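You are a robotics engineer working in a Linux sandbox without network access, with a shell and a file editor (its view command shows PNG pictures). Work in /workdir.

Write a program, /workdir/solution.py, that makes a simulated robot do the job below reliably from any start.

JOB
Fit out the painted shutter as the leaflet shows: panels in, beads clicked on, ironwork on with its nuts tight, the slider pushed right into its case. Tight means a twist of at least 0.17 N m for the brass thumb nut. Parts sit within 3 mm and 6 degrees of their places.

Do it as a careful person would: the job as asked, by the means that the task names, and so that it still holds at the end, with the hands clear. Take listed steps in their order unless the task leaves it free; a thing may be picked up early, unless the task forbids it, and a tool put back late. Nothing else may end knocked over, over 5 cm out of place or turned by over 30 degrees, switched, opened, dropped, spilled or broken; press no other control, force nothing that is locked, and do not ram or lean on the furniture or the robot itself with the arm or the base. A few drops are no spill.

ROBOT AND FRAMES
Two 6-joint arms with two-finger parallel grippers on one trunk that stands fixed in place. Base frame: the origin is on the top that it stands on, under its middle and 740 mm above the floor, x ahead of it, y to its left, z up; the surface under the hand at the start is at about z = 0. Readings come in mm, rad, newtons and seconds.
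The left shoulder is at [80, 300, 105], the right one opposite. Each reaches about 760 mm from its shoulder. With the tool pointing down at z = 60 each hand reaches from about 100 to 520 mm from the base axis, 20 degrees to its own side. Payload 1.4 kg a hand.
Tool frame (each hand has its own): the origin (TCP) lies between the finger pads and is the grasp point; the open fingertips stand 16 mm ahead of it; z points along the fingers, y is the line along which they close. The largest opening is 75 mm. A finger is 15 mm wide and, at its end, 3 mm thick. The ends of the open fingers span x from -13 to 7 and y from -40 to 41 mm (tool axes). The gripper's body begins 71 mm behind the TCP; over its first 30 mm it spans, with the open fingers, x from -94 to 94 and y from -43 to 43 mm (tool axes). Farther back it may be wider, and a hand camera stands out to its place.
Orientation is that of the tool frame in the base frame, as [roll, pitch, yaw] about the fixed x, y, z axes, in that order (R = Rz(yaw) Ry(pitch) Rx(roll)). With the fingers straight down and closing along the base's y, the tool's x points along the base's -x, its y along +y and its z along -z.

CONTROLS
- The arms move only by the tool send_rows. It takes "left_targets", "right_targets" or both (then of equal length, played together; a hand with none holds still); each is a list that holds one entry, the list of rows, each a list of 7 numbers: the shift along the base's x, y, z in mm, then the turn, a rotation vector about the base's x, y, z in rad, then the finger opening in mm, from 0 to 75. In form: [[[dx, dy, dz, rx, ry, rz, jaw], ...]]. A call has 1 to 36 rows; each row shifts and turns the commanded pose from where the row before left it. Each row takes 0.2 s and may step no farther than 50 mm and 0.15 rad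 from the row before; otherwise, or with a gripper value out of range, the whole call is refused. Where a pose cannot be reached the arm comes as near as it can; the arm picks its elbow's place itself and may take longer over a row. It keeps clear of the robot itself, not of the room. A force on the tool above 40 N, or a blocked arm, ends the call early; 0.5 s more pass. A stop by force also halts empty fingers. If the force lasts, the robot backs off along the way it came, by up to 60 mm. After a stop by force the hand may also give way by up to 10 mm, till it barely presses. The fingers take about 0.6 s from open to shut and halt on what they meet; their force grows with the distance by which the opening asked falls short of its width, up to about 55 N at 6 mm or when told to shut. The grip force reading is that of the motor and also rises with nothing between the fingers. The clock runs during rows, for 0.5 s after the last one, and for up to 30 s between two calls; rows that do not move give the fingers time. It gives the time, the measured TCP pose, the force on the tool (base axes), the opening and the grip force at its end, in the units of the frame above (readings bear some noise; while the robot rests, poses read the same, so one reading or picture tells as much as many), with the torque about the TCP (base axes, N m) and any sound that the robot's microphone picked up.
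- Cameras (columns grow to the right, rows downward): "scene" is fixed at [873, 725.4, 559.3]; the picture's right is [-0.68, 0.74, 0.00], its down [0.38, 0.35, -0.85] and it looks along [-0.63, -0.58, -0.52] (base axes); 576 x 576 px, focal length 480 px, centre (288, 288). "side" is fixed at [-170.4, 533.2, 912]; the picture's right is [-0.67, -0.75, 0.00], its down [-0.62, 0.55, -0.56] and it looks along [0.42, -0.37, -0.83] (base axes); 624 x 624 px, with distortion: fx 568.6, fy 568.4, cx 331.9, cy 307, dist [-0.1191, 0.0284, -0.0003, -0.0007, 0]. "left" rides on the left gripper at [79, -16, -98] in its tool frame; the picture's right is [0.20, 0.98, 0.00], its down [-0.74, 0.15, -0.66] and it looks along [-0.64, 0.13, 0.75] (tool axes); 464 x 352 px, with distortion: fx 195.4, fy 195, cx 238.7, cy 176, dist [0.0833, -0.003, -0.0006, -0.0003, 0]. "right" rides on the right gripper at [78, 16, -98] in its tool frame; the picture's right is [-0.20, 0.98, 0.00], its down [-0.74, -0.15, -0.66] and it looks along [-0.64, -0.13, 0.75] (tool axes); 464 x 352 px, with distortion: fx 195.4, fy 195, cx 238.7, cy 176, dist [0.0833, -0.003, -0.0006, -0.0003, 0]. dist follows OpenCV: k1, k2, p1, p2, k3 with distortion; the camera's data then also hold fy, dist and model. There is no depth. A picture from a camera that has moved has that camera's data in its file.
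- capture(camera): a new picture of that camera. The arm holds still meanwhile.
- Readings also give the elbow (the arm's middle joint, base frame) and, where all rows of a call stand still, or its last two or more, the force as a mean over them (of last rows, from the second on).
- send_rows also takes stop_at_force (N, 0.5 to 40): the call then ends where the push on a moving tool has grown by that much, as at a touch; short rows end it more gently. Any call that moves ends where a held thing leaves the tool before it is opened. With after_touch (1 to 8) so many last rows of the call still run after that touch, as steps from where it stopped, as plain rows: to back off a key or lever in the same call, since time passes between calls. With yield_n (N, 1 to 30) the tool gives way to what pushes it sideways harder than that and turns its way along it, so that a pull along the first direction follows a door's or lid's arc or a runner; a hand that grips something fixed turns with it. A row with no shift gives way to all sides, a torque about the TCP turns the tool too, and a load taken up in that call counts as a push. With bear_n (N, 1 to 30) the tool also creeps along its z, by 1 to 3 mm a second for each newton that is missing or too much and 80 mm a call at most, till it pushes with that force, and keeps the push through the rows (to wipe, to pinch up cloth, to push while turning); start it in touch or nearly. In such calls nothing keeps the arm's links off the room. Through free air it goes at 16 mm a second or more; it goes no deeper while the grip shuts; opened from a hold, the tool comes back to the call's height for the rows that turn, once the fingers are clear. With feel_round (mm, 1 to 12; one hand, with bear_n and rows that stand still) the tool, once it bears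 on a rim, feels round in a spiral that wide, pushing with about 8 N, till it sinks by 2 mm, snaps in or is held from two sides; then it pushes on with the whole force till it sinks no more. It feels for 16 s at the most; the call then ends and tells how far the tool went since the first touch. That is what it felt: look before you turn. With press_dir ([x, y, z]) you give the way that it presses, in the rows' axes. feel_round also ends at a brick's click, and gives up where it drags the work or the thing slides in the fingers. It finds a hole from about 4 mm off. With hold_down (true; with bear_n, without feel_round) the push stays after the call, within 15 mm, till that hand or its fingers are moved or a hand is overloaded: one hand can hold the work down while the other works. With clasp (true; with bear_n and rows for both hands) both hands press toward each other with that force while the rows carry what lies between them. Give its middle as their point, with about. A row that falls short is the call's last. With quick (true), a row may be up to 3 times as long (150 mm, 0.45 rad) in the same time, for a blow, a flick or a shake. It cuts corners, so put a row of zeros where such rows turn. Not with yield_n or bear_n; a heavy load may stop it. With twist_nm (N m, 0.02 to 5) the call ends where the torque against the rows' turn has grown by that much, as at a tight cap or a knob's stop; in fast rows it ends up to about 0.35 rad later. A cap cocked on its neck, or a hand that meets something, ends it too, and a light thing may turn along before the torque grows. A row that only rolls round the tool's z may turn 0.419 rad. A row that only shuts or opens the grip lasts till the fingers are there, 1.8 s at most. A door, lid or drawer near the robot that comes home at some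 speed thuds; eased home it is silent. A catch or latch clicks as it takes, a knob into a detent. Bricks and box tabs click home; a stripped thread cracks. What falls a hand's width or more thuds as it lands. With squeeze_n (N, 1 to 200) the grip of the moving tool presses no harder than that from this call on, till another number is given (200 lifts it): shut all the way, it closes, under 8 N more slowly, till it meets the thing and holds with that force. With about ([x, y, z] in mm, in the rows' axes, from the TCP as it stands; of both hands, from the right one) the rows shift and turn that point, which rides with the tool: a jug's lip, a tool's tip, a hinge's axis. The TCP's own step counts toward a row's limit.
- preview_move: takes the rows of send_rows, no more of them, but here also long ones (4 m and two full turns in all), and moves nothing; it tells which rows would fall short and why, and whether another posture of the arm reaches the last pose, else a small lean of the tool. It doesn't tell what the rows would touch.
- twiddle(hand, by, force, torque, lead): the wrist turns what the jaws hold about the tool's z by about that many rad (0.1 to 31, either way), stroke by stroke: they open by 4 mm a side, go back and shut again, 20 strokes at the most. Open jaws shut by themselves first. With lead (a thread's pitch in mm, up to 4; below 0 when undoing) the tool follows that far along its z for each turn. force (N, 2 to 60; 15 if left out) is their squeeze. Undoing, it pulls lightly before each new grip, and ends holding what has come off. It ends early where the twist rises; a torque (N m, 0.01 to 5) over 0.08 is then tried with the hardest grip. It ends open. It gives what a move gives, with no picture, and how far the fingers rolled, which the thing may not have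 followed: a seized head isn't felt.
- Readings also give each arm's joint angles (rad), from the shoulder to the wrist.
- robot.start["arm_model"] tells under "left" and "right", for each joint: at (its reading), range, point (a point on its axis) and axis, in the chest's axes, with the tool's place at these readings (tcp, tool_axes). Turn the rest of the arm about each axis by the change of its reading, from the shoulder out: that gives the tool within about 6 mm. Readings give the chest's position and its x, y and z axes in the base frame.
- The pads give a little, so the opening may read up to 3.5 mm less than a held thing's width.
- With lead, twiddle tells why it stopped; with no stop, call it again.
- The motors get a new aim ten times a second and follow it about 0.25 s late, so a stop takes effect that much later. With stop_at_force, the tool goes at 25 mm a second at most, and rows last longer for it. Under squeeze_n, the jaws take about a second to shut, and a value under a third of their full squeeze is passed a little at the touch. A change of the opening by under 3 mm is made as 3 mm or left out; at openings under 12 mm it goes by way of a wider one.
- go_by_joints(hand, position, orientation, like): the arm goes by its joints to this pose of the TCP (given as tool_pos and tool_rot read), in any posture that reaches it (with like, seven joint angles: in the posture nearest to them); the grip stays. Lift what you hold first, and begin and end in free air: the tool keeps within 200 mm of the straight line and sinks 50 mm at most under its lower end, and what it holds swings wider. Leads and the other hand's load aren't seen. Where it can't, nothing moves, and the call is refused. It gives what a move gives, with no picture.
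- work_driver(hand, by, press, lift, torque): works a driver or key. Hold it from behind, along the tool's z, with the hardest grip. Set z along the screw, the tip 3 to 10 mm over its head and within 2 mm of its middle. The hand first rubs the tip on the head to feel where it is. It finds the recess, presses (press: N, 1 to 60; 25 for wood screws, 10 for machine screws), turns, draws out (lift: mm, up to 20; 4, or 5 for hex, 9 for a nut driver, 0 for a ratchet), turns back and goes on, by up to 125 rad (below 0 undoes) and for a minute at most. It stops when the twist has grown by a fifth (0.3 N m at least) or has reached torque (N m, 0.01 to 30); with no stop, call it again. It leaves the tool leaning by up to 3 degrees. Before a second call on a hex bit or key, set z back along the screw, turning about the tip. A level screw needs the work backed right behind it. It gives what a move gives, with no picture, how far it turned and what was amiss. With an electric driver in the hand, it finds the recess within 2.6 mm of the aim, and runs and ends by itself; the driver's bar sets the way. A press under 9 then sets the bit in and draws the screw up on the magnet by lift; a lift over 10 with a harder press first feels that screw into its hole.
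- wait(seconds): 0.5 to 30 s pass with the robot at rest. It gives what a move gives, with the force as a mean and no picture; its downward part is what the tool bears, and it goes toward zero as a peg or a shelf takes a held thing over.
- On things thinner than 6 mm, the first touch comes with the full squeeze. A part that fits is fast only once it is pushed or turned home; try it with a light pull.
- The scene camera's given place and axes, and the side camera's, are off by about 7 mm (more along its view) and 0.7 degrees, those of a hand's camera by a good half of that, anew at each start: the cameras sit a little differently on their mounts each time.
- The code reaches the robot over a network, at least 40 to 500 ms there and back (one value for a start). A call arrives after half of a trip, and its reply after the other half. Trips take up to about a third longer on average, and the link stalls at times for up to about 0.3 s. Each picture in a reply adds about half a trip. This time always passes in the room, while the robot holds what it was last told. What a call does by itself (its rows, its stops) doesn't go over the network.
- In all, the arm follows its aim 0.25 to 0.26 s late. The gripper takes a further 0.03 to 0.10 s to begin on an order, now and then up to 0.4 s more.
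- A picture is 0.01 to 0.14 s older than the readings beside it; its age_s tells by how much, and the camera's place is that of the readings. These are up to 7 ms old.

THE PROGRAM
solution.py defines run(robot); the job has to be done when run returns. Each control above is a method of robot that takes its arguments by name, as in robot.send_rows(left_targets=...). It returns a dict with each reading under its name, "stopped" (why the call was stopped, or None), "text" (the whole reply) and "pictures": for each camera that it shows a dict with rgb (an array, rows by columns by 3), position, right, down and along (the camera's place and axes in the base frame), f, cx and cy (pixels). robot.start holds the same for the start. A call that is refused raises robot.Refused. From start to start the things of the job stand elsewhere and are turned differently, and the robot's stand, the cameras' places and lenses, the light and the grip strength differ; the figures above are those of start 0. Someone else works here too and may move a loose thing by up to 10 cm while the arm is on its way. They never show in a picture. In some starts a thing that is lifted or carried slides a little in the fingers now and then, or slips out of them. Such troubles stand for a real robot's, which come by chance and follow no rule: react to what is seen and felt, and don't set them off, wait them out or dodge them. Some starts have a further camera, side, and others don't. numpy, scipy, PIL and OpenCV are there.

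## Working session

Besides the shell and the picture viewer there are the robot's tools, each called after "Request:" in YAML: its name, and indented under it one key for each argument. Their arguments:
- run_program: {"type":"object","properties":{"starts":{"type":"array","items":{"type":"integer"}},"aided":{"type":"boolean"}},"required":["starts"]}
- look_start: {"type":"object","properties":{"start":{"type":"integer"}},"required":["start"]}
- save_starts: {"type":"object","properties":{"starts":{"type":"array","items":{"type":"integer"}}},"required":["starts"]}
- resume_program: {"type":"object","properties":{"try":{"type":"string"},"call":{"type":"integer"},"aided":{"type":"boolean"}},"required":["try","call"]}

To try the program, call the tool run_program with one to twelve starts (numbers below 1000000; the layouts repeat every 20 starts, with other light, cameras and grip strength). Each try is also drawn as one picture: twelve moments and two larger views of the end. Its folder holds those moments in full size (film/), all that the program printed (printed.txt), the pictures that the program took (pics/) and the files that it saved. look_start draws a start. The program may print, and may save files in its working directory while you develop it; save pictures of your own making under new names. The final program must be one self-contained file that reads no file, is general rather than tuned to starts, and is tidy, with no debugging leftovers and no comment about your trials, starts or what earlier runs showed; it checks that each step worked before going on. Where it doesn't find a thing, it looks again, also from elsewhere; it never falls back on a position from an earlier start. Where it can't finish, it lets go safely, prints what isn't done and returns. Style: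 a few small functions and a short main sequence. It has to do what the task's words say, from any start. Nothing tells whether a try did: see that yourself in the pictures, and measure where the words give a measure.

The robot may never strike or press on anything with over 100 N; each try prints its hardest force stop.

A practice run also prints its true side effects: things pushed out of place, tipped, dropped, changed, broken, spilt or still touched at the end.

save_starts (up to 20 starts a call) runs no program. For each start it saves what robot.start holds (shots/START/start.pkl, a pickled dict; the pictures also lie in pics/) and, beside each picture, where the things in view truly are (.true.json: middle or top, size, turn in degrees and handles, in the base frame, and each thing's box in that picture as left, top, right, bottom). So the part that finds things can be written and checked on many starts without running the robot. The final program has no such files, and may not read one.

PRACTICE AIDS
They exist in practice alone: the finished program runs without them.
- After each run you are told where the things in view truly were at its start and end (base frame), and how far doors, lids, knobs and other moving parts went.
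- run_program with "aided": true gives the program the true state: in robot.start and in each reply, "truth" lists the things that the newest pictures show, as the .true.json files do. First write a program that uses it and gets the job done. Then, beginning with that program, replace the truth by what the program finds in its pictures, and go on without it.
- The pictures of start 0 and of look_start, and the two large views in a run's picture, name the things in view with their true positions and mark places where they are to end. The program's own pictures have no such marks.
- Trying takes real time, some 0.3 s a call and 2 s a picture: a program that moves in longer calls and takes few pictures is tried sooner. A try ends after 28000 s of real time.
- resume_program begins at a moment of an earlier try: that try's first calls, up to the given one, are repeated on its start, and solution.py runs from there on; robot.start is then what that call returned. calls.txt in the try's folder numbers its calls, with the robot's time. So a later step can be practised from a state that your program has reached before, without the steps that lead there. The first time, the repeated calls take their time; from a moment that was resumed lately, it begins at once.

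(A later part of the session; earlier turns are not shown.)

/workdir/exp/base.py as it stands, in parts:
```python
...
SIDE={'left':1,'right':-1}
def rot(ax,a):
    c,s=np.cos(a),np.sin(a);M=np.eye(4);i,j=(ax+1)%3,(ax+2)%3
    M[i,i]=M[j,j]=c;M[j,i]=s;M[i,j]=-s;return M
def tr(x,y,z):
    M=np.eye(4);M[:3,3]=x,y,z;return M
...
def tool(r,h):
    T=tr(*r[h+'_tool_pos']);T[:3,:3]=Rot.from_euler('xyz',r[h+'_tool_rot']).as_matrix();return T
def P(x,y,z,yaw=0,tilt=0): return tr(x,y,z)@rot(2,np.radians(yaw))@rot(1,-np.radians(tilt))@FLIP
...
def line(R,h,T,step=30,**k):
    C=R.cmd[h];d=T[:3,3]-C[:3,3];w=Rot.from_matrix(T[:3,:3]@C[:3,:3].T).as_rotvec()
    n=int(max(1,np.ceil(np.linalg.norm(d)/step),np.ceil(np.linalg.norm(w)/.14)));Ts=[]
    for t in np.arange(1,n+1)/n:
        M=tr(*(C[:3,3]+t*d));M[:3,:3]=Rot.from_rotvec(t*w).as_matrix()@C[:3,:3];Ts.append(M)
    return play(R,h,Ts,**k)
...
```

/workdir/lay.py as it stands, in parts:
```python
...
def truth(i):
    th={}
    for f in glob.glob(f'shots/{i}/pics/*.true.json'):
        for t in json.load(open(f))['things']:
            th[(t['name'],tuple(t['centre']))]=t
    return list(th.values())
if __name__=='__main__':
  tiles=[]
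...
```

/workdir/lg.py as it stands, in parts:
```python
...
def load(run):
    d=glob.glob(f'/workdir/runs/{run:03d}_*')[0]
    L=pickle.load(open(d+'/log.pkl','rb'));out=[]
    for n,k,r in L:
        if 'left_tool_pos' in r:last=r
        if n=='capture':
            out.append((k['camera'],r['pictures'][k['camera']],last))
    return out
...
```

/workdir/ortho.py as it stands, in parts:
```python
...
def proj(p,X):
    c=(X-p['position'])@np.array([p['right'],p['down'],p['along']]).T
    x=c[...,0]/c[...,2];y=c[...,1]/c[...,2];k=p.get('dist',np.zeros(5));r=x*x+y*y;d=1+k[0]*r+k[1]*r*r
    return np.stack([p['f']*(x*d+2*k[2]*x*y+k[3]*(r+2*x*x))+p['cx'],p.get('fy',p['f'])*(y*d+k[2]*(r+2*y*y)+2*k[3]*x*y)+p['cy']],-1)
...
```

View /workdir/v/a.png

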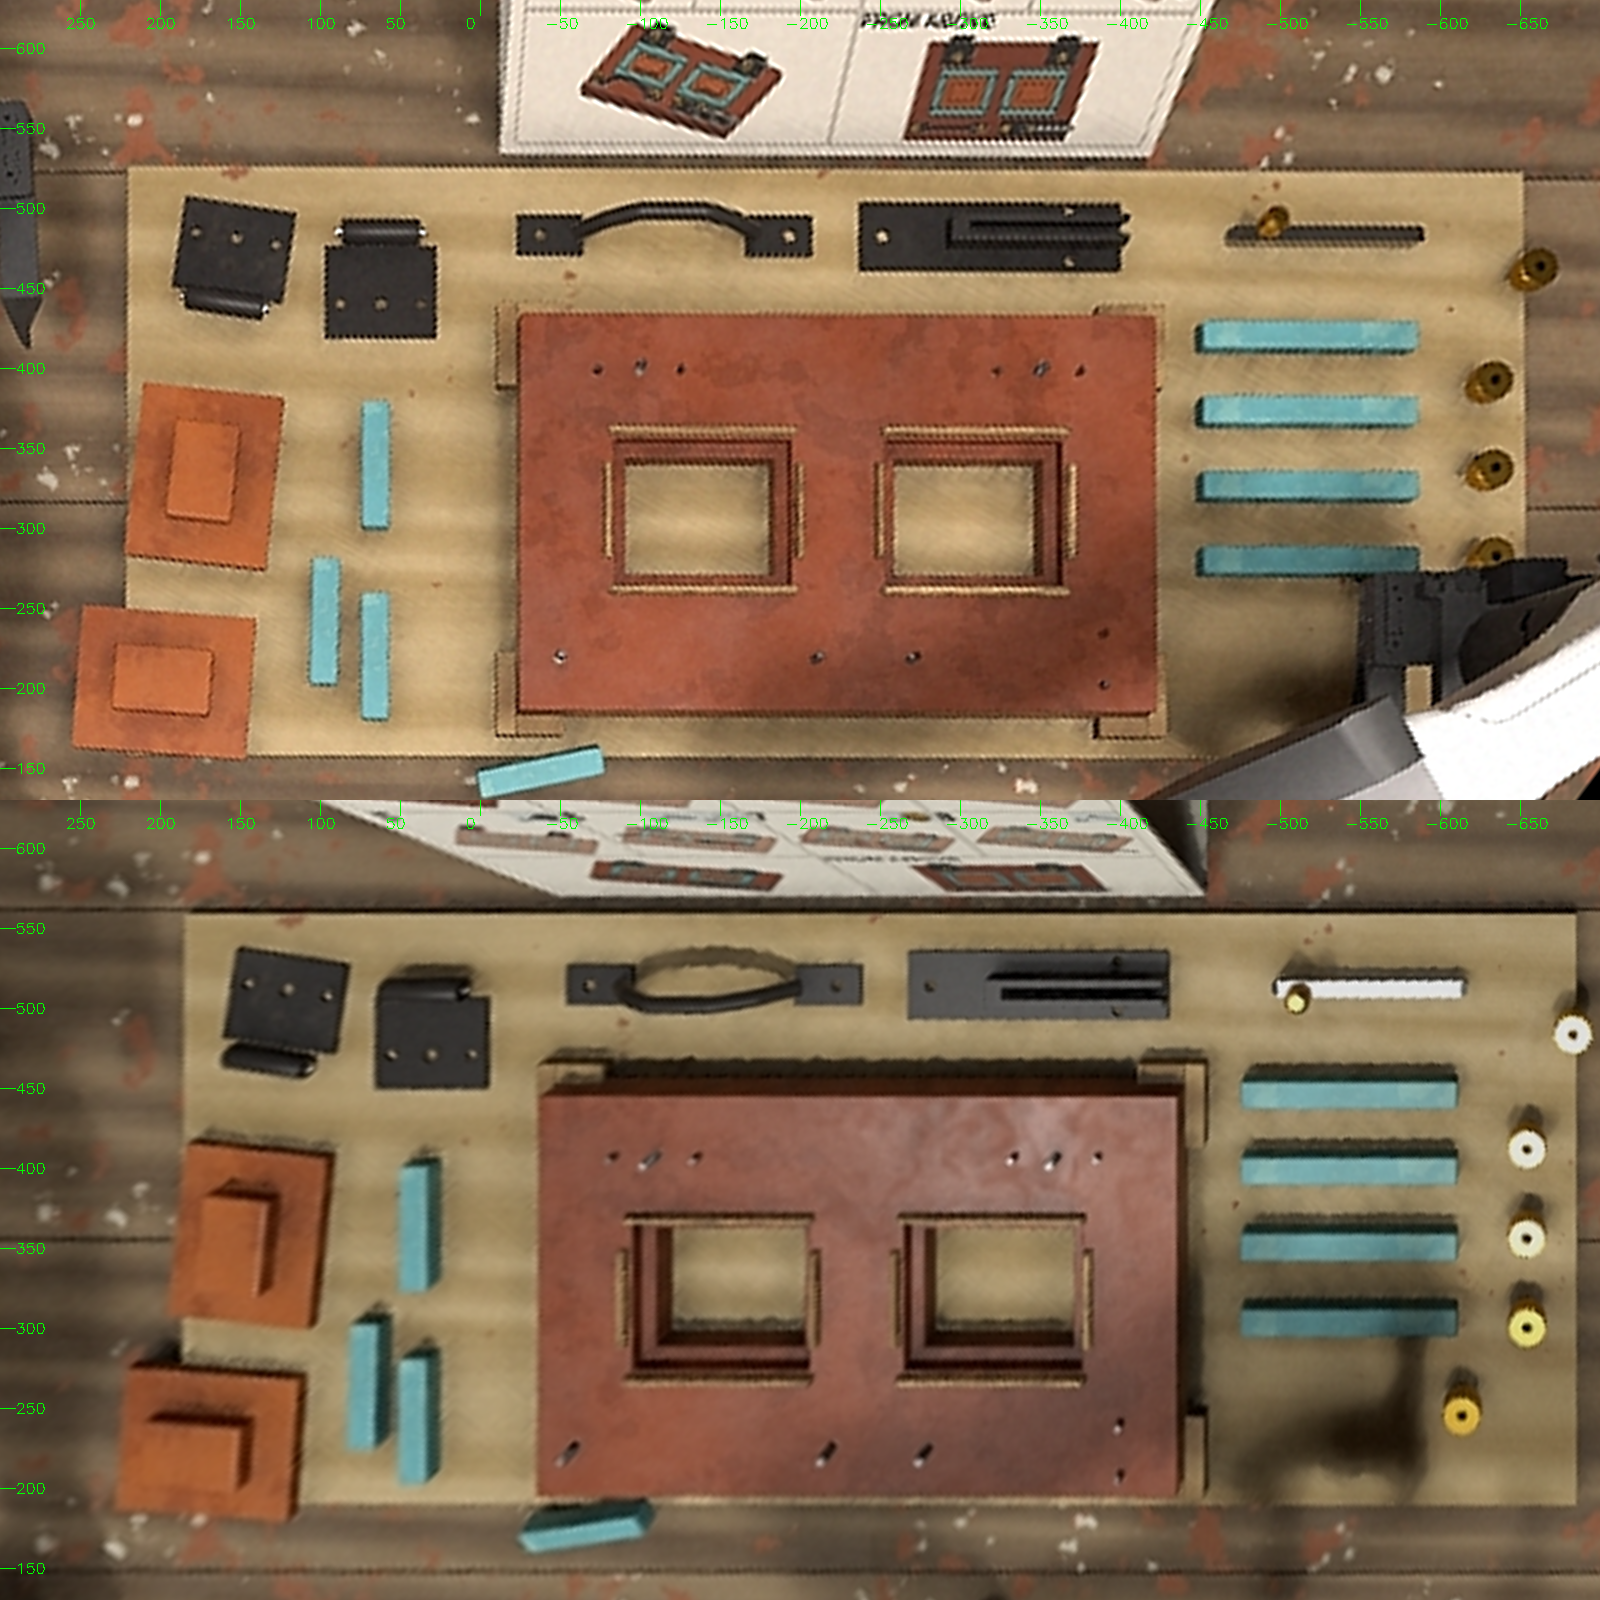

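```bash
cd /workdir; python3 -c "
from lg import *
S=load(3)
print([(S[k][2]['left_gripper_width']) for k in range(8)],[(S[k][2]['right_gripper_width']) for k in range(28,36)])
t=[]
for k in (1,3,5,7):
    im=S[k][1]['rgb'][110:,:,::-1]
    c=cv2.resize((255*(im/255.)**.5).astype(np.uint8),None,fx=2.2,fy=2.2,interpolation=cv2.INTER_CUBIC)
    for x in range(0,464,40): cv2.line(c,(int(x*2.2),0),(int(x*2.2),10),(0,255,0));cv2.putText(c,str(x),(int(x*2.2),22),0,.45,(0,255,0))
    for y in range(120,352,20): cv2.line(c,(0,int((y-110)*2.2)),(10,int((y-110)*2.2)),(0,255,0));cv2.putText(c,str(y),(10,int((y-110)*2.2)+4),0,.45,(0,255,0))
    t.append(c)
cv2.imwrite('v/a.png',np.vstack([np.hstack(t[:2]),np.hstack(t[2:])]))
"
```

```text
[75.0, 75.0, 50.0, 50.0, 25.0, 25.0, 0.0, 0.0] [75.0, 75.0, 50.0, 50.0, 25.0, 25.0, 0.0, 0.0]
```

View /workdir/v/a.png

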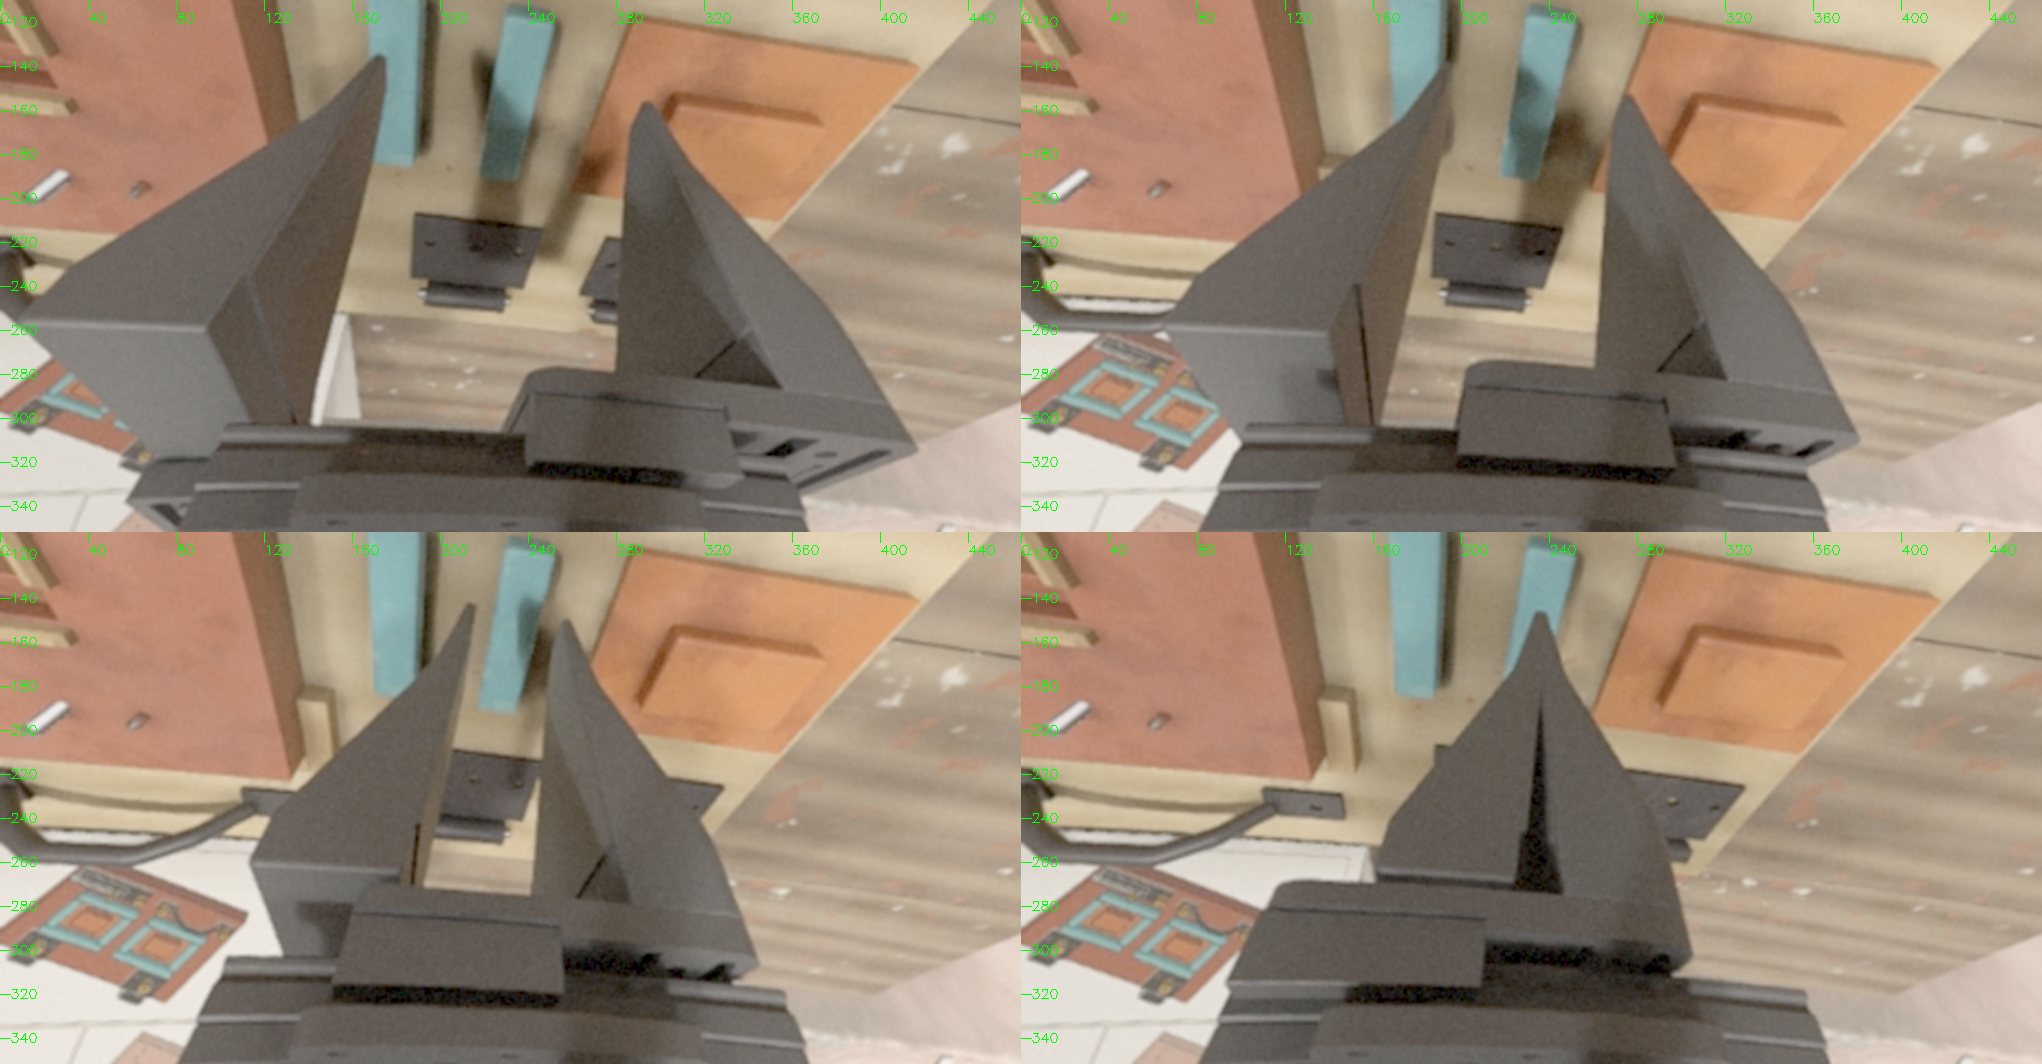

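```bash
cd /workdir; mkdir -p src
cat > src/vis0.py <<'E'
import numpy as np, cv2
from scipy.spatial import ConvexHull
from scipy.spatial.transform import Rotation as Rot
inv=np.linalg.inv
def exp6(d):
    T=np.eye(4);T[:3,:3]=Rot.from_rotvec(d[3:]).as_matrix();T[:3,3]=d[:3];return T
def log6(T): return np.r_[T[:3,3],Rot.from_matrix(T[:3,:3]).as_rotvec()]
def apply(T,X): return np.asarray(X)@T[:3,:3].T+T[:3,3]
def unit(v): return v/np.maximum(np.linalg.norm(v,axis=-1,keepdims=True),1e-9)
def box(x0,x1,y0,y1,z0,z1): return np.array([[x,y,z] for x in (x0,x1) for y in (y0,y1) for z in (z0,z1)],float)
def ring(c,r,axis=(0,0,1),n=16):
    a=unit(np.array(axis,float));u=unit(np.cross(a,(0,1,0) if abs(a[1])<.9 else (1,0,0)));t=np.arange(n)*2*np.pi/n
    return np.array(c,float)+r*(1+1.64/n**2*2)*(np.outer(np.cos(t),u)+np.outer(np.sin(t),np.cross(a,u)))
def rod(a,b,r,n=16):
    d=np.subtract(b,a);return np.vstack([ring(a,r,d,n),ring(b,r,d,n)])
MATS=['any','red','ply','teal','orange','black','brass','steel','table']
RGB=np.array([[120,95,70],[130,58,40],[165,135,88],[85,135,130],[160,75,32],[42,38,35],[140,90,12],[110,100,90],[100,75,52]],float)
class Model:
    def __init__(s,solids,holes=()):
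        s.V=np.vstack([p for p,_ in solids]);planes=[];first=[];E=[];s.mat=[];base=0
        for k,(p,m) in enumerate(solids):
            h=ConvexHull(p);eq,face=np.unique(h.equations.round(4)+0.,axis=0,return_inverse=True);face=face.ravel()
            off=sum(map(len,planes));first.append(off);planes.append(eq);s.mat.append(MATS.index(m))
            for f,nb in enumerate(h.neighbors):
                for j,g in enumerate(nb):
                    if g>f and face[f]!=face[g]: E.append([*(base+np.delete(h.simplices[f],j)),off+face[f],off+face[g],k])
            base+=len(p)
        s.planes=np.vstack(planes);s.first=np.array(first);s.E=np.array(E);s.mat=np.array(s.mat)
        s.holes=np.array(holes,float).reshape(-1,5)
    def hit(s,o,D):
        den=D.astype(np.float32)@s.planes[:,:3].T.astype(np.float32);den[den==0]=1e-9
        t=-(s.planes[:,:3]@o+s.planes[:,3]).astype(np.float32)/den
        tin=np.maximum.reduceat(np.where(den<0,t,-1e9),s.first,1);tout=np.minimum.reduceat(np.where(den>0,t,1e9),s.first,1)
        tin[(tin>tout)|(tin<0)]=1e9;k=tin.argmin(1)
        return tin[np.arange(len(D)),k],s.mat[k]
class View:
    def __init__(s,pic):
        s.rgb=pic['rgb'].astype(np.float32);s.f=np.array([pic['f'],pic.get('fy',pic['f'])]);s.c=np.array([pic['cx'],pic['cy']])-.5
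        s.k=np.array(pic.get('dist',np.zeros(5)));s.T=np.eye(4);s.T[:3,:3]=Rot.from_matrix(np.array([pic['right'],pic['down'],pic['along']]).T).as_matrix();s.T[:3,3]=pic['position']
        s.free=np.ones(s.rgb.shape[:2],np.uint8);s.free[[0,1,-1,-2]]=0;s.free[:,[0,1,-1,-2]]=0
    def pix(s,C):
        z=np.maximum(C[...,2],5);x=np.clip(C[...,0]/z,-2,2);y=np.clip(C[...,1]/z,-2,2);r=x*x+y*y;k=s.k;d=1+r*(k[0]+k[1]*r)
        return np.stack([x*d+2*k[2]*x*y+k[3]*(r+2*x*x),y*d+k[2]*(r+2*y*y)+2*k[3]*x*y],-1)*s.f+s.c
    def grad(s,C,n):
        return np.stack([((s.pix(C+e)-s.pix(C-e))*n).sum(-1) for e in np.eye(3)*.5],-1)
    def sees(s,u):
        i=np.rint(u).astype(int);h,w=s.free.shape
        return s.free[np.clip(i[...,1],0,h-1),np.clip(i[...,0],0,w-1)]>0
    def sample(s,u,im=None):
        u=u.astype(np.float32);return cv2.remap(s.rgb if im is None else im,u[...,0],u[...,1],cv2.INTER_CUBIC,borderMode=cv2.BORDER_REPLICATE)
def cast(scene,D):
    t=np.full(len(D),1e9);m=np.zeros(len(D),int)
    for M,T in scene:
        I=inv(T);t1,m1=M.hit(I[:3,3],D@I[:3,:3].T);near=t1<t;t[near]=t1[near];m[near]=m1[near]
    return t,m
def outline(v,M,T,scene,creases=False,gap=3.):
    """visible edge samples of model M at camera pose T"""
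    o=inv(T)[:3,3];a,b=M.V[M.E[:,0]],M.V[M.E[:,1]];P=M.planes;front=P[:,:3]@o+P[:,3]>0
    fa,fb=front[M.E[:,2]],front[M.E[:,3]];sharp=(P[M.E[:,2],:3]*P[M.E[:,3],:3]).sum(1)<.6
    use=np.flatnonzero((fa!=fb)|(fa&sharp))
    dist=np.linalg.norm((a[use]+b[use])/2-o,axis=1)
    n=np.ceil(np.linalg.norm(np.cross(b[use]-a[use],unit((a[use]+b[use])/2-o)),axis=1)*v.f[0]/dist/gap).astype(int).clip(1,150)
    e=np.repeat(use,n);t=((np.arange(n.sum())-np.repeat(np.cumsum(n)-n,n)+.5)/np.repeat(n,n))[:,None]
    X=a[e]*(1-t)+b[e]*t;D=unit(b[e]-a[e]);ids=np.c_[M.E[e,:2],t];hole=np.zeros(len(X),bool)
    for k,(x,y,z0,z1,r) in enumerate(M.holes):
        w=unit(o[:2]-(x,y));ang=np.arctan2(w[1],w[0])+np.radians([-55,-28,0,28,55,125,152,180,208,235]);d=np.c_[np.cos(ang),np.sin(ang),0*ang]
        X=np.vstack([X,np.c_[[x]*10,[y]*10,[z1]*5+[z0]*5]+r*d]);D=np.vstack([D,np.cross((0,0,1),d)]);ids=np.vstack([ids,np.c_[[-1-k]*10,[1]*5+[0]*5,ang]]);hole=np.r_[hole,[True]*10]
    C=apply(T,X);u=v.pix(C);ok=v.sees(u)&(C[:,2]>20);X,D,C,u,ids,hole=X[ok],D[ok],C[ok],u[ok],ids[ok],hole[ok]
    tan=unit(v.pix(C+.1*D@T[:3,:3].T)-u);n=tan[:,::-1]*(1,-1);g=v.grad(C,n);side=.25*g/(g*g).sum(1)[:,None]
    (t0,m0),(t1,m1)=cast(scene,C-side),cast(scene,C+side);z=np.linalg.norm(C,axis=1)
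    near=(np.minimum(t0,t1)-1)*z
    ok=np.where(hole,near>-8,(near>-1.2)&((m0!=m1)|creases));m0[hole]=0;m1[hole]=MATS.index('black')
    return dict(X=X[ok],u=u[ok],n=n[ok],m0=m0[ok],m1=m1[ok],ids=ids[ok])
def feat(c):
    l=np.log(np.maximum(c,0)+8);return np.stack([.45*l.mean(-1),l[...,0]-l[...,1],l[...,2]-l[...,1]],-1)
REF=feat(RGB)
def measure(v,S,reach):
    """offset along the normal to best edge, and its quality"""
    s=np.arange(-reach-2.5,reach+2.6,.5);U=S['u'][:,None]+s[None,:,None]*S['n'][:,None];tan=S['n'][:,None,::-1]*(1,-1)
    c=(v.sample(U)+v.sample(U+tan)+v.sample(U-tan))/3;F=feat(c)
    g=np.linalg.norm(c[:,2:]-c[:,:-2],axis=-1);g=(g[:,:-2]+2*g[:,1:-1]+g[:,2:])/4
    gl,gc,gr=g[:,2:-4],g[:,3:-3],g[:,4:-2];A,B=F[:,1:-9],F[:,9:-1];s=s[5:-5]
    want=(REF[S['m1']]-REF[S['m0']])[:,None];size=np.linalg.norm(want,axis=-1);d=B-A
    q=np.minimum((d*want).sum(-1)/np.maximum(size,.3)**2,1)*np.maximum((unit(d)*unit(want)).sum(-1),0)
    loose=np.isin(S['m0'],(0,7))|np.isin(S['m1'],(0,7))|(S['m0']==S['m1'])
    q=np.where(loose[:,None],np.minimum(np.linalg.norm(d,axis=-1)/.3,1)*.8,q)
    q=np.where(((S['m0']==0)&(S['m1']==5))[:,None],np.clip(-d[...,0]/.25,0,1),q)
    for side,m in ((A,S['m0']),(B,S['m1'])):
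        q=q*np.where(np.isin(m,(0,7))[:,None],1,np.exp(-((side-REF[m][:,None])[...,1:]**2).sum(-1)/.7**2))
    q=q*((gc>=gl)&(gc>gr))*v.sees(U[:,5:-5])*np.minimum(gc/6,1)
    k=(q*np.exp(-.4*(s/reach)**2)).argmax(1);i=np.arange(len(k))
    return s[k]+.25*(gl-gr)[i,k]/np.minimum((gl-2*gc+gr)[i,k],-1e-6),np.where(q[i,k]>.2,q[i,k],0)
E
cat > geo.py <<'E'
import sys;sys.path[:0]=['src','exp']
from vis0 import *
G=dict(W=400,Dp=250,H=30,oy=85,rx=92,ry=112,tx=74,ty=94,rd=10,lx=51.5,ll=116,sy=61,sl=60,tw=4,th=5,hx=90,hy=125,hp=26,sr=3,sh=14,pr=2.5,ph=6,nx=-90,n1=175,n2=15,cy=-45,py=-165,px=16,
 bx0=-135,bx1=230,by0=-440,by1=440,
 bw=18,bh=14,bl=138,bs=80,pl=110,pw=90,pt=10,fl=62,fw=42,ph2=22,
 gw=72,g0=-37,g1=21,gt=3,gr=8,gc=29,gz=8,gl=48,gh=-14,ghr=3.7,gpr=3.3,gp=26,
 aw=26,al=190,a0=52,at=3,ah=80,ahr=3.7,ar=5.5,a1=58,a1z=4,a2=42,a2z=26,a3=20,a3z=38,
 cw=44,cl=168,ct=3,c0=-28,cc=21,ch=18,cs=-18,cg=8,chh=-70,cp=50,cpx=16,chr=3.7,cpr=3.3,
 dl=125,dw=10,dh=10,dk=-48,dr=8,dz0=20,dz1=31,dz2=34,dr2=5.5,ur=12,uz=7,uh=20,u2=8)
def solids(g):
    g=type('g',(),g);o={}
    F=[]
    for z0,z1,ax,ay in ((-g.rd,0,g.rx/2,g.ry/2),(-g.H,-g.rd,g.tx/2,g.ty/2)):
        F+=[(box(s*ax,s*g.Dp/2,-g.W/2,g.W/2,z0,z1),'red') for s in (1,-1)]
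        F+=[(box(-ax,ax,a,b,z0,z1),'red') for a,b in ((-g.W/2,-g.oy-ay),(-g.oy+ay,g.oy-ay),(g.oy+ay,g.W/2))]
    for c in (g.oy,-g.oy):
        for s in (1,-1):
            F+=[(box(s*g.lx-g.tw/2,s*g.lx+g.tw/2,c-g.ll/2,c+g.ll/2,0,g.th),'ply'),(box(-g.sl/2,g.sl/2,c+s*g.sy-g.tw/2,c+s*g.sy+g.tw/2,0,g.th),'ply')]
    F+=[(rod((x,y,0),(x,y,g.sh),g.sr,8),'steel') for x,y in ((g.hx,g.hy),(g.hx,-g.hy),(g.nx,g.n1),(g.nx,g.n2),(g.nx,g.cy))]
    F+=[(rod((x,y,0),(x,y,g.ph),g.pr,8),'steel') for x,y in [(g.hx,s*g.hy+t*g.hp) for s in (1,-1) for t in (1,-1)]+[(g.nx+s*g.px,g.py) for s in (1,-1)]]
    F+=[(box(g.bx0,g.bx1,g.by0,g.by1,-g.H-9,-g.H),'ply')]
    F+=[(box(s*(g.Dp/2-40),s*(g.Dp/2+12),t*(g.W/2-30),t*(g.W/2+12),-g.H,-g.H+10),'ply') for s in (1,-1) for t in (1,-1)]
    F+=[(box(-600,600,-1100,1100,-g.H-20,-g.H-9),'table')]
    o['frame']=F,[]
    o['long']=[(box(-g.bl/2,g.bl/2,-g.bw/2,g.bw/2,0,g.bh),'teal')],[]
    o['short']=[(box(-g.bs/2,g.bs/2,-g.bw/2,g.bw/2,0,g.bh),'teal')],[]
    o['panel']=[(box(-g.pl/2,g.pl/2,-g.pw/2,g.pw/2,0,g.pt),'orange'),(box(-g.fl/2,g.fl/2,-g.fw/2,g.fw/2,g.pt,g.ph2),'orange')],[]
    o['hinge']=[(box(-g.gw/2,g.gw/2,g.g0,g.g1,0,g.gt),'black'),(rod((-g.gl/2,g.gc,g.gz),(g.gl/2,g.gc,g.gz),g.gr),'black')],[(0,g.gh,0,g.gt,g.ghr),(g.gp,g.gh,0,g.gt,g.gpr),(-g.gp,g.gh,0,g.gt,g.gpr)]
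    A=[(box(s*g.a0,s*g.al/2,-g.aw/2,g.aw/2,0,g.at),'black') for s in (1,-1)]
    p=[(-g.a1,0,g.a1z),(-g.a2,0,g.a2z),(-g.a3,0,g.a3z),(g.a3,0,g.a3z),(g.a2,0,g.a2z),(g.a1,0,g.a1z)]
    o['handle']=A+[(rod(a,b,g.ar,12),'black') for a,b in zip(p,p[1:])],[(s*g.ah,0,0,g.at,g.ahr) for s in (1,-1)]
    o['case']=[(box(-g.cl/2,g.cl/2,-g.cw/2,g.cw/2,0,g.ct),'black'),(box(g.c0,g.cs,-g.cc/2,g.cc/2,g.ct,g.ch),'black')]+[(box(g.cs,g.cl/2,s*g.cg/2,s*g.cc/2,g.ct,g.ch),'black') for s in (1,-1)],[(g.chh,0,0,g.ct,g.chr),(g.cp,g.cpx,0,g.ct,g.cpr),(g.cp,-g.cpx,0,g.ct,g.cpr)]
    o['slider']=[(box(-g.dl/2,g.dl/2,-g.dw/2,g.dw/2,0,g.dh),'steel'),(np.vstack([rod((g.dk,0,g.dz0),(g.dk,0,g.dz1),g.dr),ring((g.dk,0,g.dz2),g.dr2)]),'brass')],[]
    o['nut']=[(rod((0,0,g.uz),(0,0,g.uh),g.ur,24),'brass'),(rod((0,0,0),(0,0,g.uz),g.u2),'brass')],[]
    return o
def draw(v,Ss,s=2,gam=.7):
    im=cv2.resize((255*(v.rgb[:,:,::-1]/255)**gam).astype(np.uint8),None,fx=s,fy=s,interpolation=cv2.INTER_CUBIC)
    for S in Ss:
        for i,u in enumerate(S['u']):
            p=(u+.5)*s-.5;col=(0,255,0) if 'w' not in S or S['w'][i]>.2 else (255,0,255)
            cv2.circle(im,tuple(int(x*16) for x in p),12,col,-1,cv2.LINE_AA,4)
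    return im[::-1,::-1].copy()
E
cat > t1.py <<'E'
from geo import *
from lg import load
from base import tr,rot
from lay import truth
S=load(3);M={k:Model(*v) for k,v in solids(G).items()}
def things(i):
    o=[]
    for t in truth(i):
        k=[k for k in M if k in t['name'].replace('tower bolt case','case')]
        k=[x for x in k if x!='frame'][0]
        o.append((k,tr(*t['centre'][:2],t['foot_top_z'][0])@rot(2,np.radians(t['yaw']+(90 if k=='short' else 0)))))
    return o
W=[('frame',tr(325,-35,39))]+things(4)
if __name__=='__main__':
  ims=[]
  for k in (9,13,19,38,44,50):
    v=View(S[k][1]);sc=[(M[n],inv(v.T)@T) for n,T in W]
    ims.append(draw(v,[outline(v,m,T,sc) for m,T in sc],1.4))
  cv2.imwrite('v/a.png',np.vstack([np.hstack(ims[:3]),np.hstack(ims[3:])]))
E
time python3 t1.py
```

```text
real	0m1.227s
user	0m1.530s
sys	0m0.136s
```

View /workdir/v/a.png

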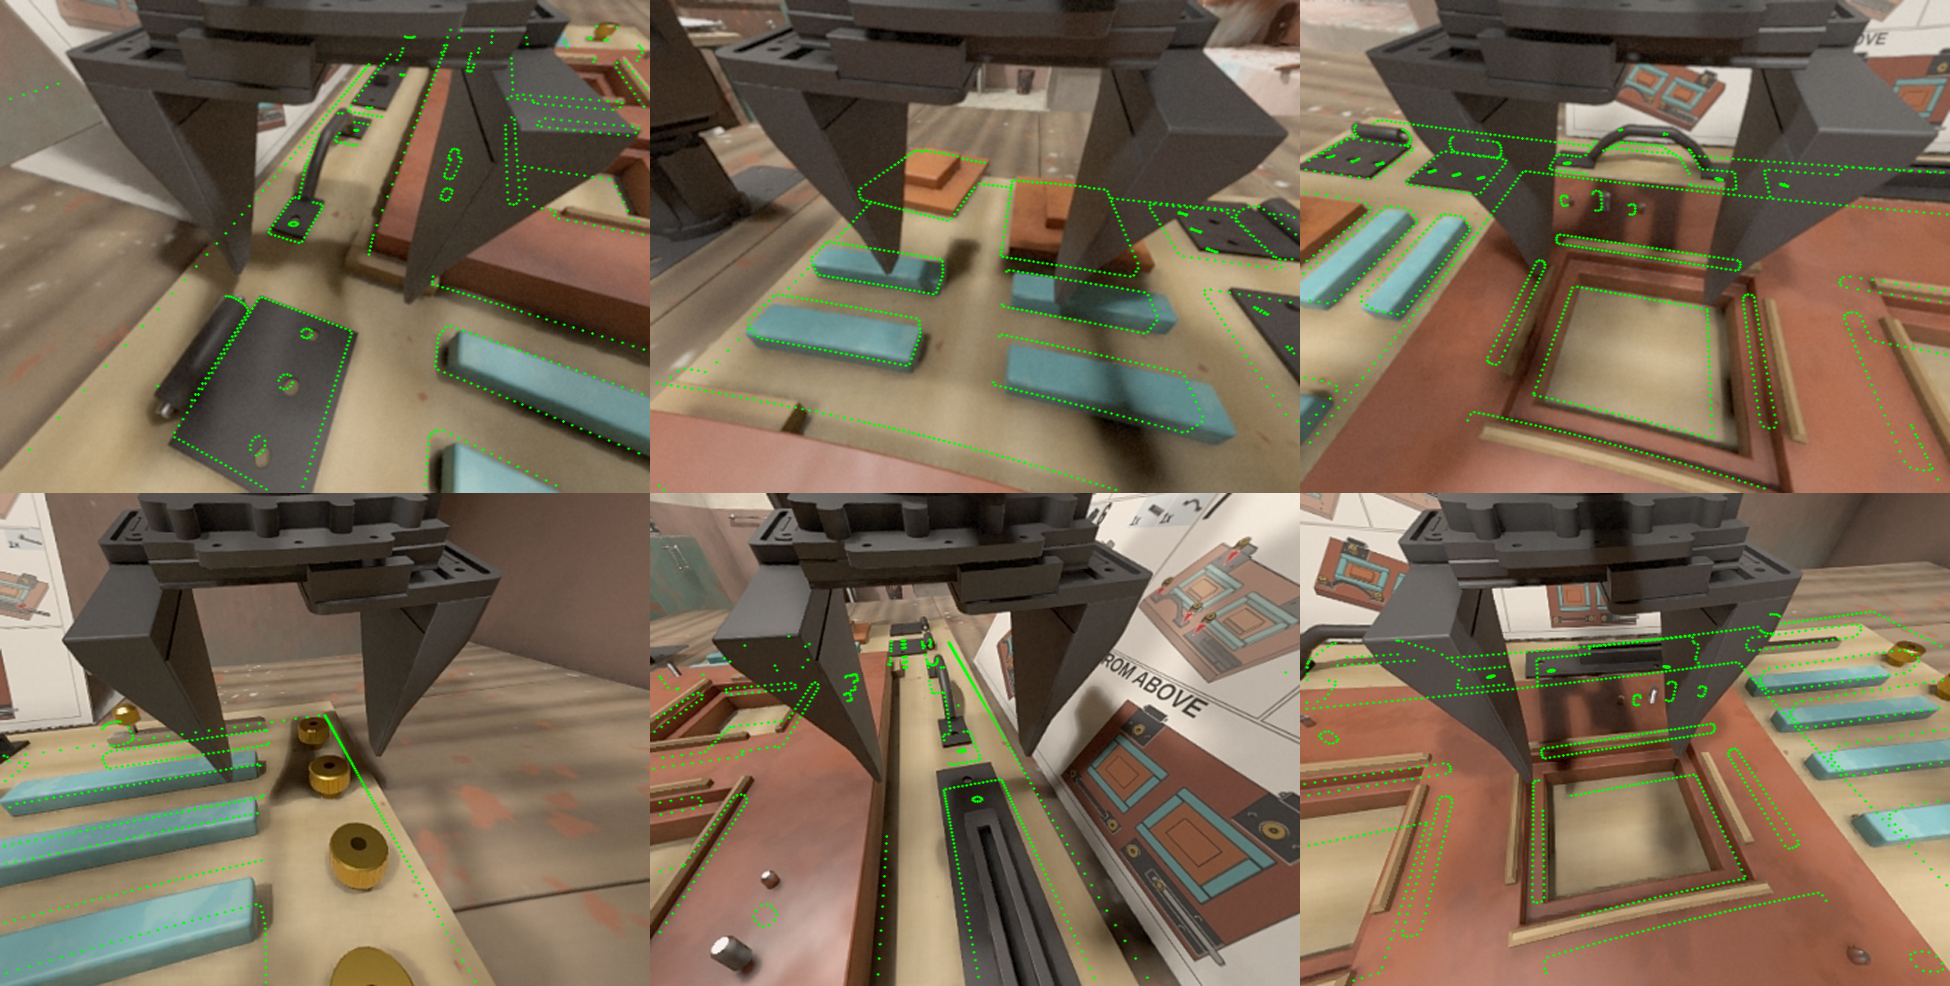

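```bash
cd /workdir; cat > fing.py <<'E'
from geo import *
from lg import load
from base import tool,SIDE,tr
import pickle
from scipy.optimize import least_squares
np.set_printoptions(precision=1,suppress=True,linewidth=170)
S=load(3);st=[pickle.load(open(f'shots/{i}/start.pkl','rb')) for i in range(20)]
NOM={}
for h in SIDE:
    Ts=[inv(tool(s,h))@View(s['pictures'][h]).T for s in st];NOM[h]=Ts[0]@exp6(np.mean([log6(inv(Ts[0])@T) for T in Ts],0))
v=View(S[1][1]);C0=NOM['left']@tr(0,0,11)
obs=[(-1,{75:(8.2,255.5),50:(65.5,257.7),25:(113.6,259)}),(-1,{75:(34,230.5),50:(83.6,235),25:(131.8,238.6)}),(-1,{75:(141,170),50:(166,174),25:(192,178)}),(-1,{75:(171.5,136.5),50:(192,138.8),25:(212.4,142.5)}),
 (-1,{75:(175.5,138)}),(-1,{75:(175.5,151)}),(-1,{75:(148,275)}),
 (1,{75:(417.3,313),50:(381.4,310)}),(1,{75:(375,248.6),50:(349.5,244)}),(1,{75:(316,189),50:(294.5,185.5),25:(273,182)}),(1,{75:(296.5,157.5),50:(278,154.5),25:(259.5,151)}),
 (1,{75:(291.5,157.5)}),(1,{75:(286.4,171.4)}),(1,{75:(280.5,270)})]
V=[]
for s,o in obs:
    f=lambda p:np.concatenate([v.pix(apply(inv(C0),p+[0,s*j/2,0]))+.5-u for j,u in o.items()]+([[p[1]*5]] if len(o)==1 else []))
    V.append(least_squares(f,np.array([0,0,-20.])).x)
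V=np.array(V);print(V.T)
SG=np.array([-1]*7+[1]*7)
def samples(V,h,jaw):
    P=(V+np.outer(SG,(0,jaw/2,0)))*(1,SIDE[h],1);a=[];t=[]
    for i in [0,1,2,3,4,5,7,8,9,10,11,12]:
        n={0:6,1:25,2:14,3:1,4:4,5:25}[i%7];a+=[i]*n;t+=list((np.arange(n)+.5)/n)
    a=np.array(a);t=np.array(t)[:,None]
    return P[a]*(1-t)+P[a+1]*t,(P[a+1]-P[a])*(SG[a]*SIDE[h])[:,None]
ims=[(h,View(st[i]['pictures'][h]),75,2*i+(h=='right')) for i in range(20) for h in SIDE]
ims+=[(S[k][0],View(S[k][1]),S[k][2][S[k][0]+'_gripper_width'],8+(S[k][0]=='right')) for k in (1,2,3,4,5,29,30,31,32,33)]
D=np.zeros((40,6))
def meas(h,v,jaw,d,V,reach):
    X,Tn=samples(V,h,jaw);I=inv(NOM[h]@exp6(d));u=v.pix(apply(I,X));n=unit(v.pix(apply(I,X+.01*Tn))-u)[:,::-1]*(1,-1)
    s=dict(u=u,n=n,m0=np.zeros(len(u),int),m1=np.full(len(u),5));o,q=measure(v,s,reach);s['w']=q;s['o']=o
    return s
SIG=np.array([3,3,7,.008,.008,.008])
def darkscore(h,v,jaw,d):
    X,Tn=samples(V,h,jaw);I=inv(NOM[h]@exp6(d));u=v.pix(apply(I,X));n=unit(v.pix(apply(I,X+.01*Tn))-u)[:,::-1]*(1,-1)
    L=np.log(v.sample(np.stack([u-3*n,u+3*n]))[...,0]+8);return np.clip(L[0]-L[1],0,.5).mean()
for h,v,jaw,m in ims[:40]:
    g=[np.array([x,y,z,0,0,0.]) for x in range(-6,7,2) for y in range(-6,7,2) for z in range(-18,19,3)]
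    D[m]=max(g,key=lambda d:darkscore(h,v,jaw,d))
V0=V.copy()
for it,reach in enumerate((8,6,4,3,3,2,2,2,2,2)):
    n=42+240;H=np.zeros((n,n));b=np.zeros(n);R=[]
    for h,v,jaw,m in ims:
        s=meas(h,v,jaw,D[m],V,reach);f=lambda V,d:((v.pix(apply(inv(NOM[h]@exp6(d)),samples(V,h,jaw)[0]))-s['u'])*s['n']).sum(1)
        J=np.array([f(V+e.reshape(14,3)*.01,D[m])/.01 for e in np.eye(42)]+[f(V,D[m]+e*1e-4)/1e-4 for e in np.eye(6)]).T
        w=s['w']/(1+(s['o']/(reach/4))**2)*(1 if jaw==75 else 3);ix=np.r_[:42,42+6*m:48+6*m];H[np.ix_(ix,ix)]+=J.T@(J*w[:,None])*4;b[ix]+=J.T@(w*s['o'])*4;R+=list(s['o'][s['w']>.5])
    p=np.r_[np.full(42,1/(1 if it<2 else 6)**2),np.tile(1/SIG**2,40)];H+=np.diag(p);b-=p*np.r_[(V-V0).ravel(),D.ravel()]
    x=np.linalg.solve(H,b);V+=x[:42].reshape(14,3);D+=x[42:].reshape(40,6);print(it,len(R),'%.3f'%np.median(np.abs(R)))
print(V.T);print(np.c_[D[:,:3],np.degrees(D[:,3:])].T);print(D[0::2].mean(0),D[1::2].mean(0),D.std(0))
pickle.dump((NOM,V,D),open('fing.pkl','wb'))
o=[draw(v,[meas(h,v,jaw,D[m],V,2)],1.4,.6)[:340] for h,v,jaw,m in [ims[k] for k in (0,3,10,17,44,49)]]
cv2.imwrite('v/a.png',np.vstack([np.hstack(o[:3]),np.hstack(o[3:])]))
E
time python3 fing.py
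```

```text
[[  5.3   8.8  -1.4   2.4   8.9   0.4 -38.2   2.9  -2.2   3.2   4.8   0.2 -10.7 -49.4]
 [-26.7 -23.8 -12.4  -5.2   0.    0.    0.   23.2  28.    6.1   0.2   0.    0.   -0. ]
 [-59.5 -54.2 -11.6  19.5   7.4   7.1 -46.1 -65.8 -39.5 -10.4  15.9  22.1  19.8 -32.8]]
0 6658 1.049
1 6627 0.167
2 6548 0.098
3 6498 0.085
4 6498 0.081
5 6446 0.081
6 6456 0.078
7 6463 0.075
8 6461 0.075
9 6457 0.074
[[  5.3   5.4   5.3   4.9   4.6 -11.4 -50.5   3.3   5.    5.3   5.1   3.9  -6.6 -49.4]
 [-25.7 -25.6  -8.1  -3.5  -0.8  -0.4  -2.8  24.5  22.6   6.9   2.   -0.   -1.5   1.7]
 [-59.5 -54.7 -12.7  14.1  16.3   9.3 -35.5 -65.6 -49.4 -12.4  15.3  16.   12.4 -32.4]]
[[-0.1 -0.6 -0.   3.3  1.8  1.4  3.8 -1.5  1.8 -3.8 -4.5 -3.6 -0.5  2.8  0.5  0.4 -1.8  1.4  2.4 -0.5  0.1 -1.1  4.9 -1.6  3.3  2.  -0.5  1.5 -0.6  0.4  3.6 -0.9 -5.3
   1.7 -2.3  2.5 -1.9 -0.2 -0.8  0.3]
 [ 2.8 -6.5 -0.9 -1.3 -2.6  1.2  0.8 -5.   2.1 -1.9 -1.2  2.9  0.1  1.8  0.2  5.   1.7  3.2  0.3  0.8  1.3 -1.  -4.4 -0.9  2.6  0.6  1.3  3.2 -0.8 -1.8 -7.3 -1.   2.6
  -2.7  3.4  2.3  0.9  0.8 -3.4 -1.4]
 [11.8  0.9 -3.8  1.5 -1.2  7.4 -1.4  4.9  8.7 -7.  -4.7  3.8  3.5  9.8 -1.  -1.  -6.3 -7.3  2.  11.2 -2.   0.8 -5.6 -1.7 -9.2  0.6  0.8  0.7  0.4  1.9 -8.7 -1.1 -1.1
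   5.3  0.4 -2.8 -1.5 -0.9 -0.3 -0.6]
 [-0.2  0.4 -0.3  0.1 -0.3  0.2 -0.2  0.3  0.2  0.2  0.1  0.2 -0.3 -0.2 -0.1 -0.  -0.2 -0.1  0.3  0.1 -0.2  0.  -0.1  0.2 -0.   0.2  0.4 -0.1 -0.2 -0.3  0.4  0.1 -0.3
   0.1 -0.1 -0.4  0.2 -0.2 -0.   0. ]
 [ 0.1  0.   0.1 -0.1  0.1 -0.2  0.1 -0.2 -0.1 -0.5  0.1  0.1  0.2  0.2 -0.  -0.1 -0.7 -0.3  0.   0.2  0.1 -0.1  0.3  0.2 -0.2 -0.2 -0.4  0.3 -0.   0.1 -0.1 -0.3 -0.1
   0.1  0.2  0.2  0.1  0.2 -0.3 -0.1]
 [-0.3  0.2  0.6 -0.3  0.  -0.  -0.  -0.   0.2  0.  -0.1 -0.   0.2 -0.  -0.2 -0.3 -0.   0.3 -0.1  0.4  0.3  0.1 -0.3  0.2 -0.  -0.3 -0.2  0.  -0.1  0.   0.2 -0.3  0.4
   0.1  0.4 -0.1 -0.  -0.1  0.2 -0.2]]
[ 0.2 -0.  -1.  -0.  -0.   0. ] [ 0.2 -0.1  1.3  0.  -0.  -0. ] [2.3 2.7 4.9 0.  0.  0. ]
real	0m11.265s
user	0m10.937s
sys	0m0.398s
```

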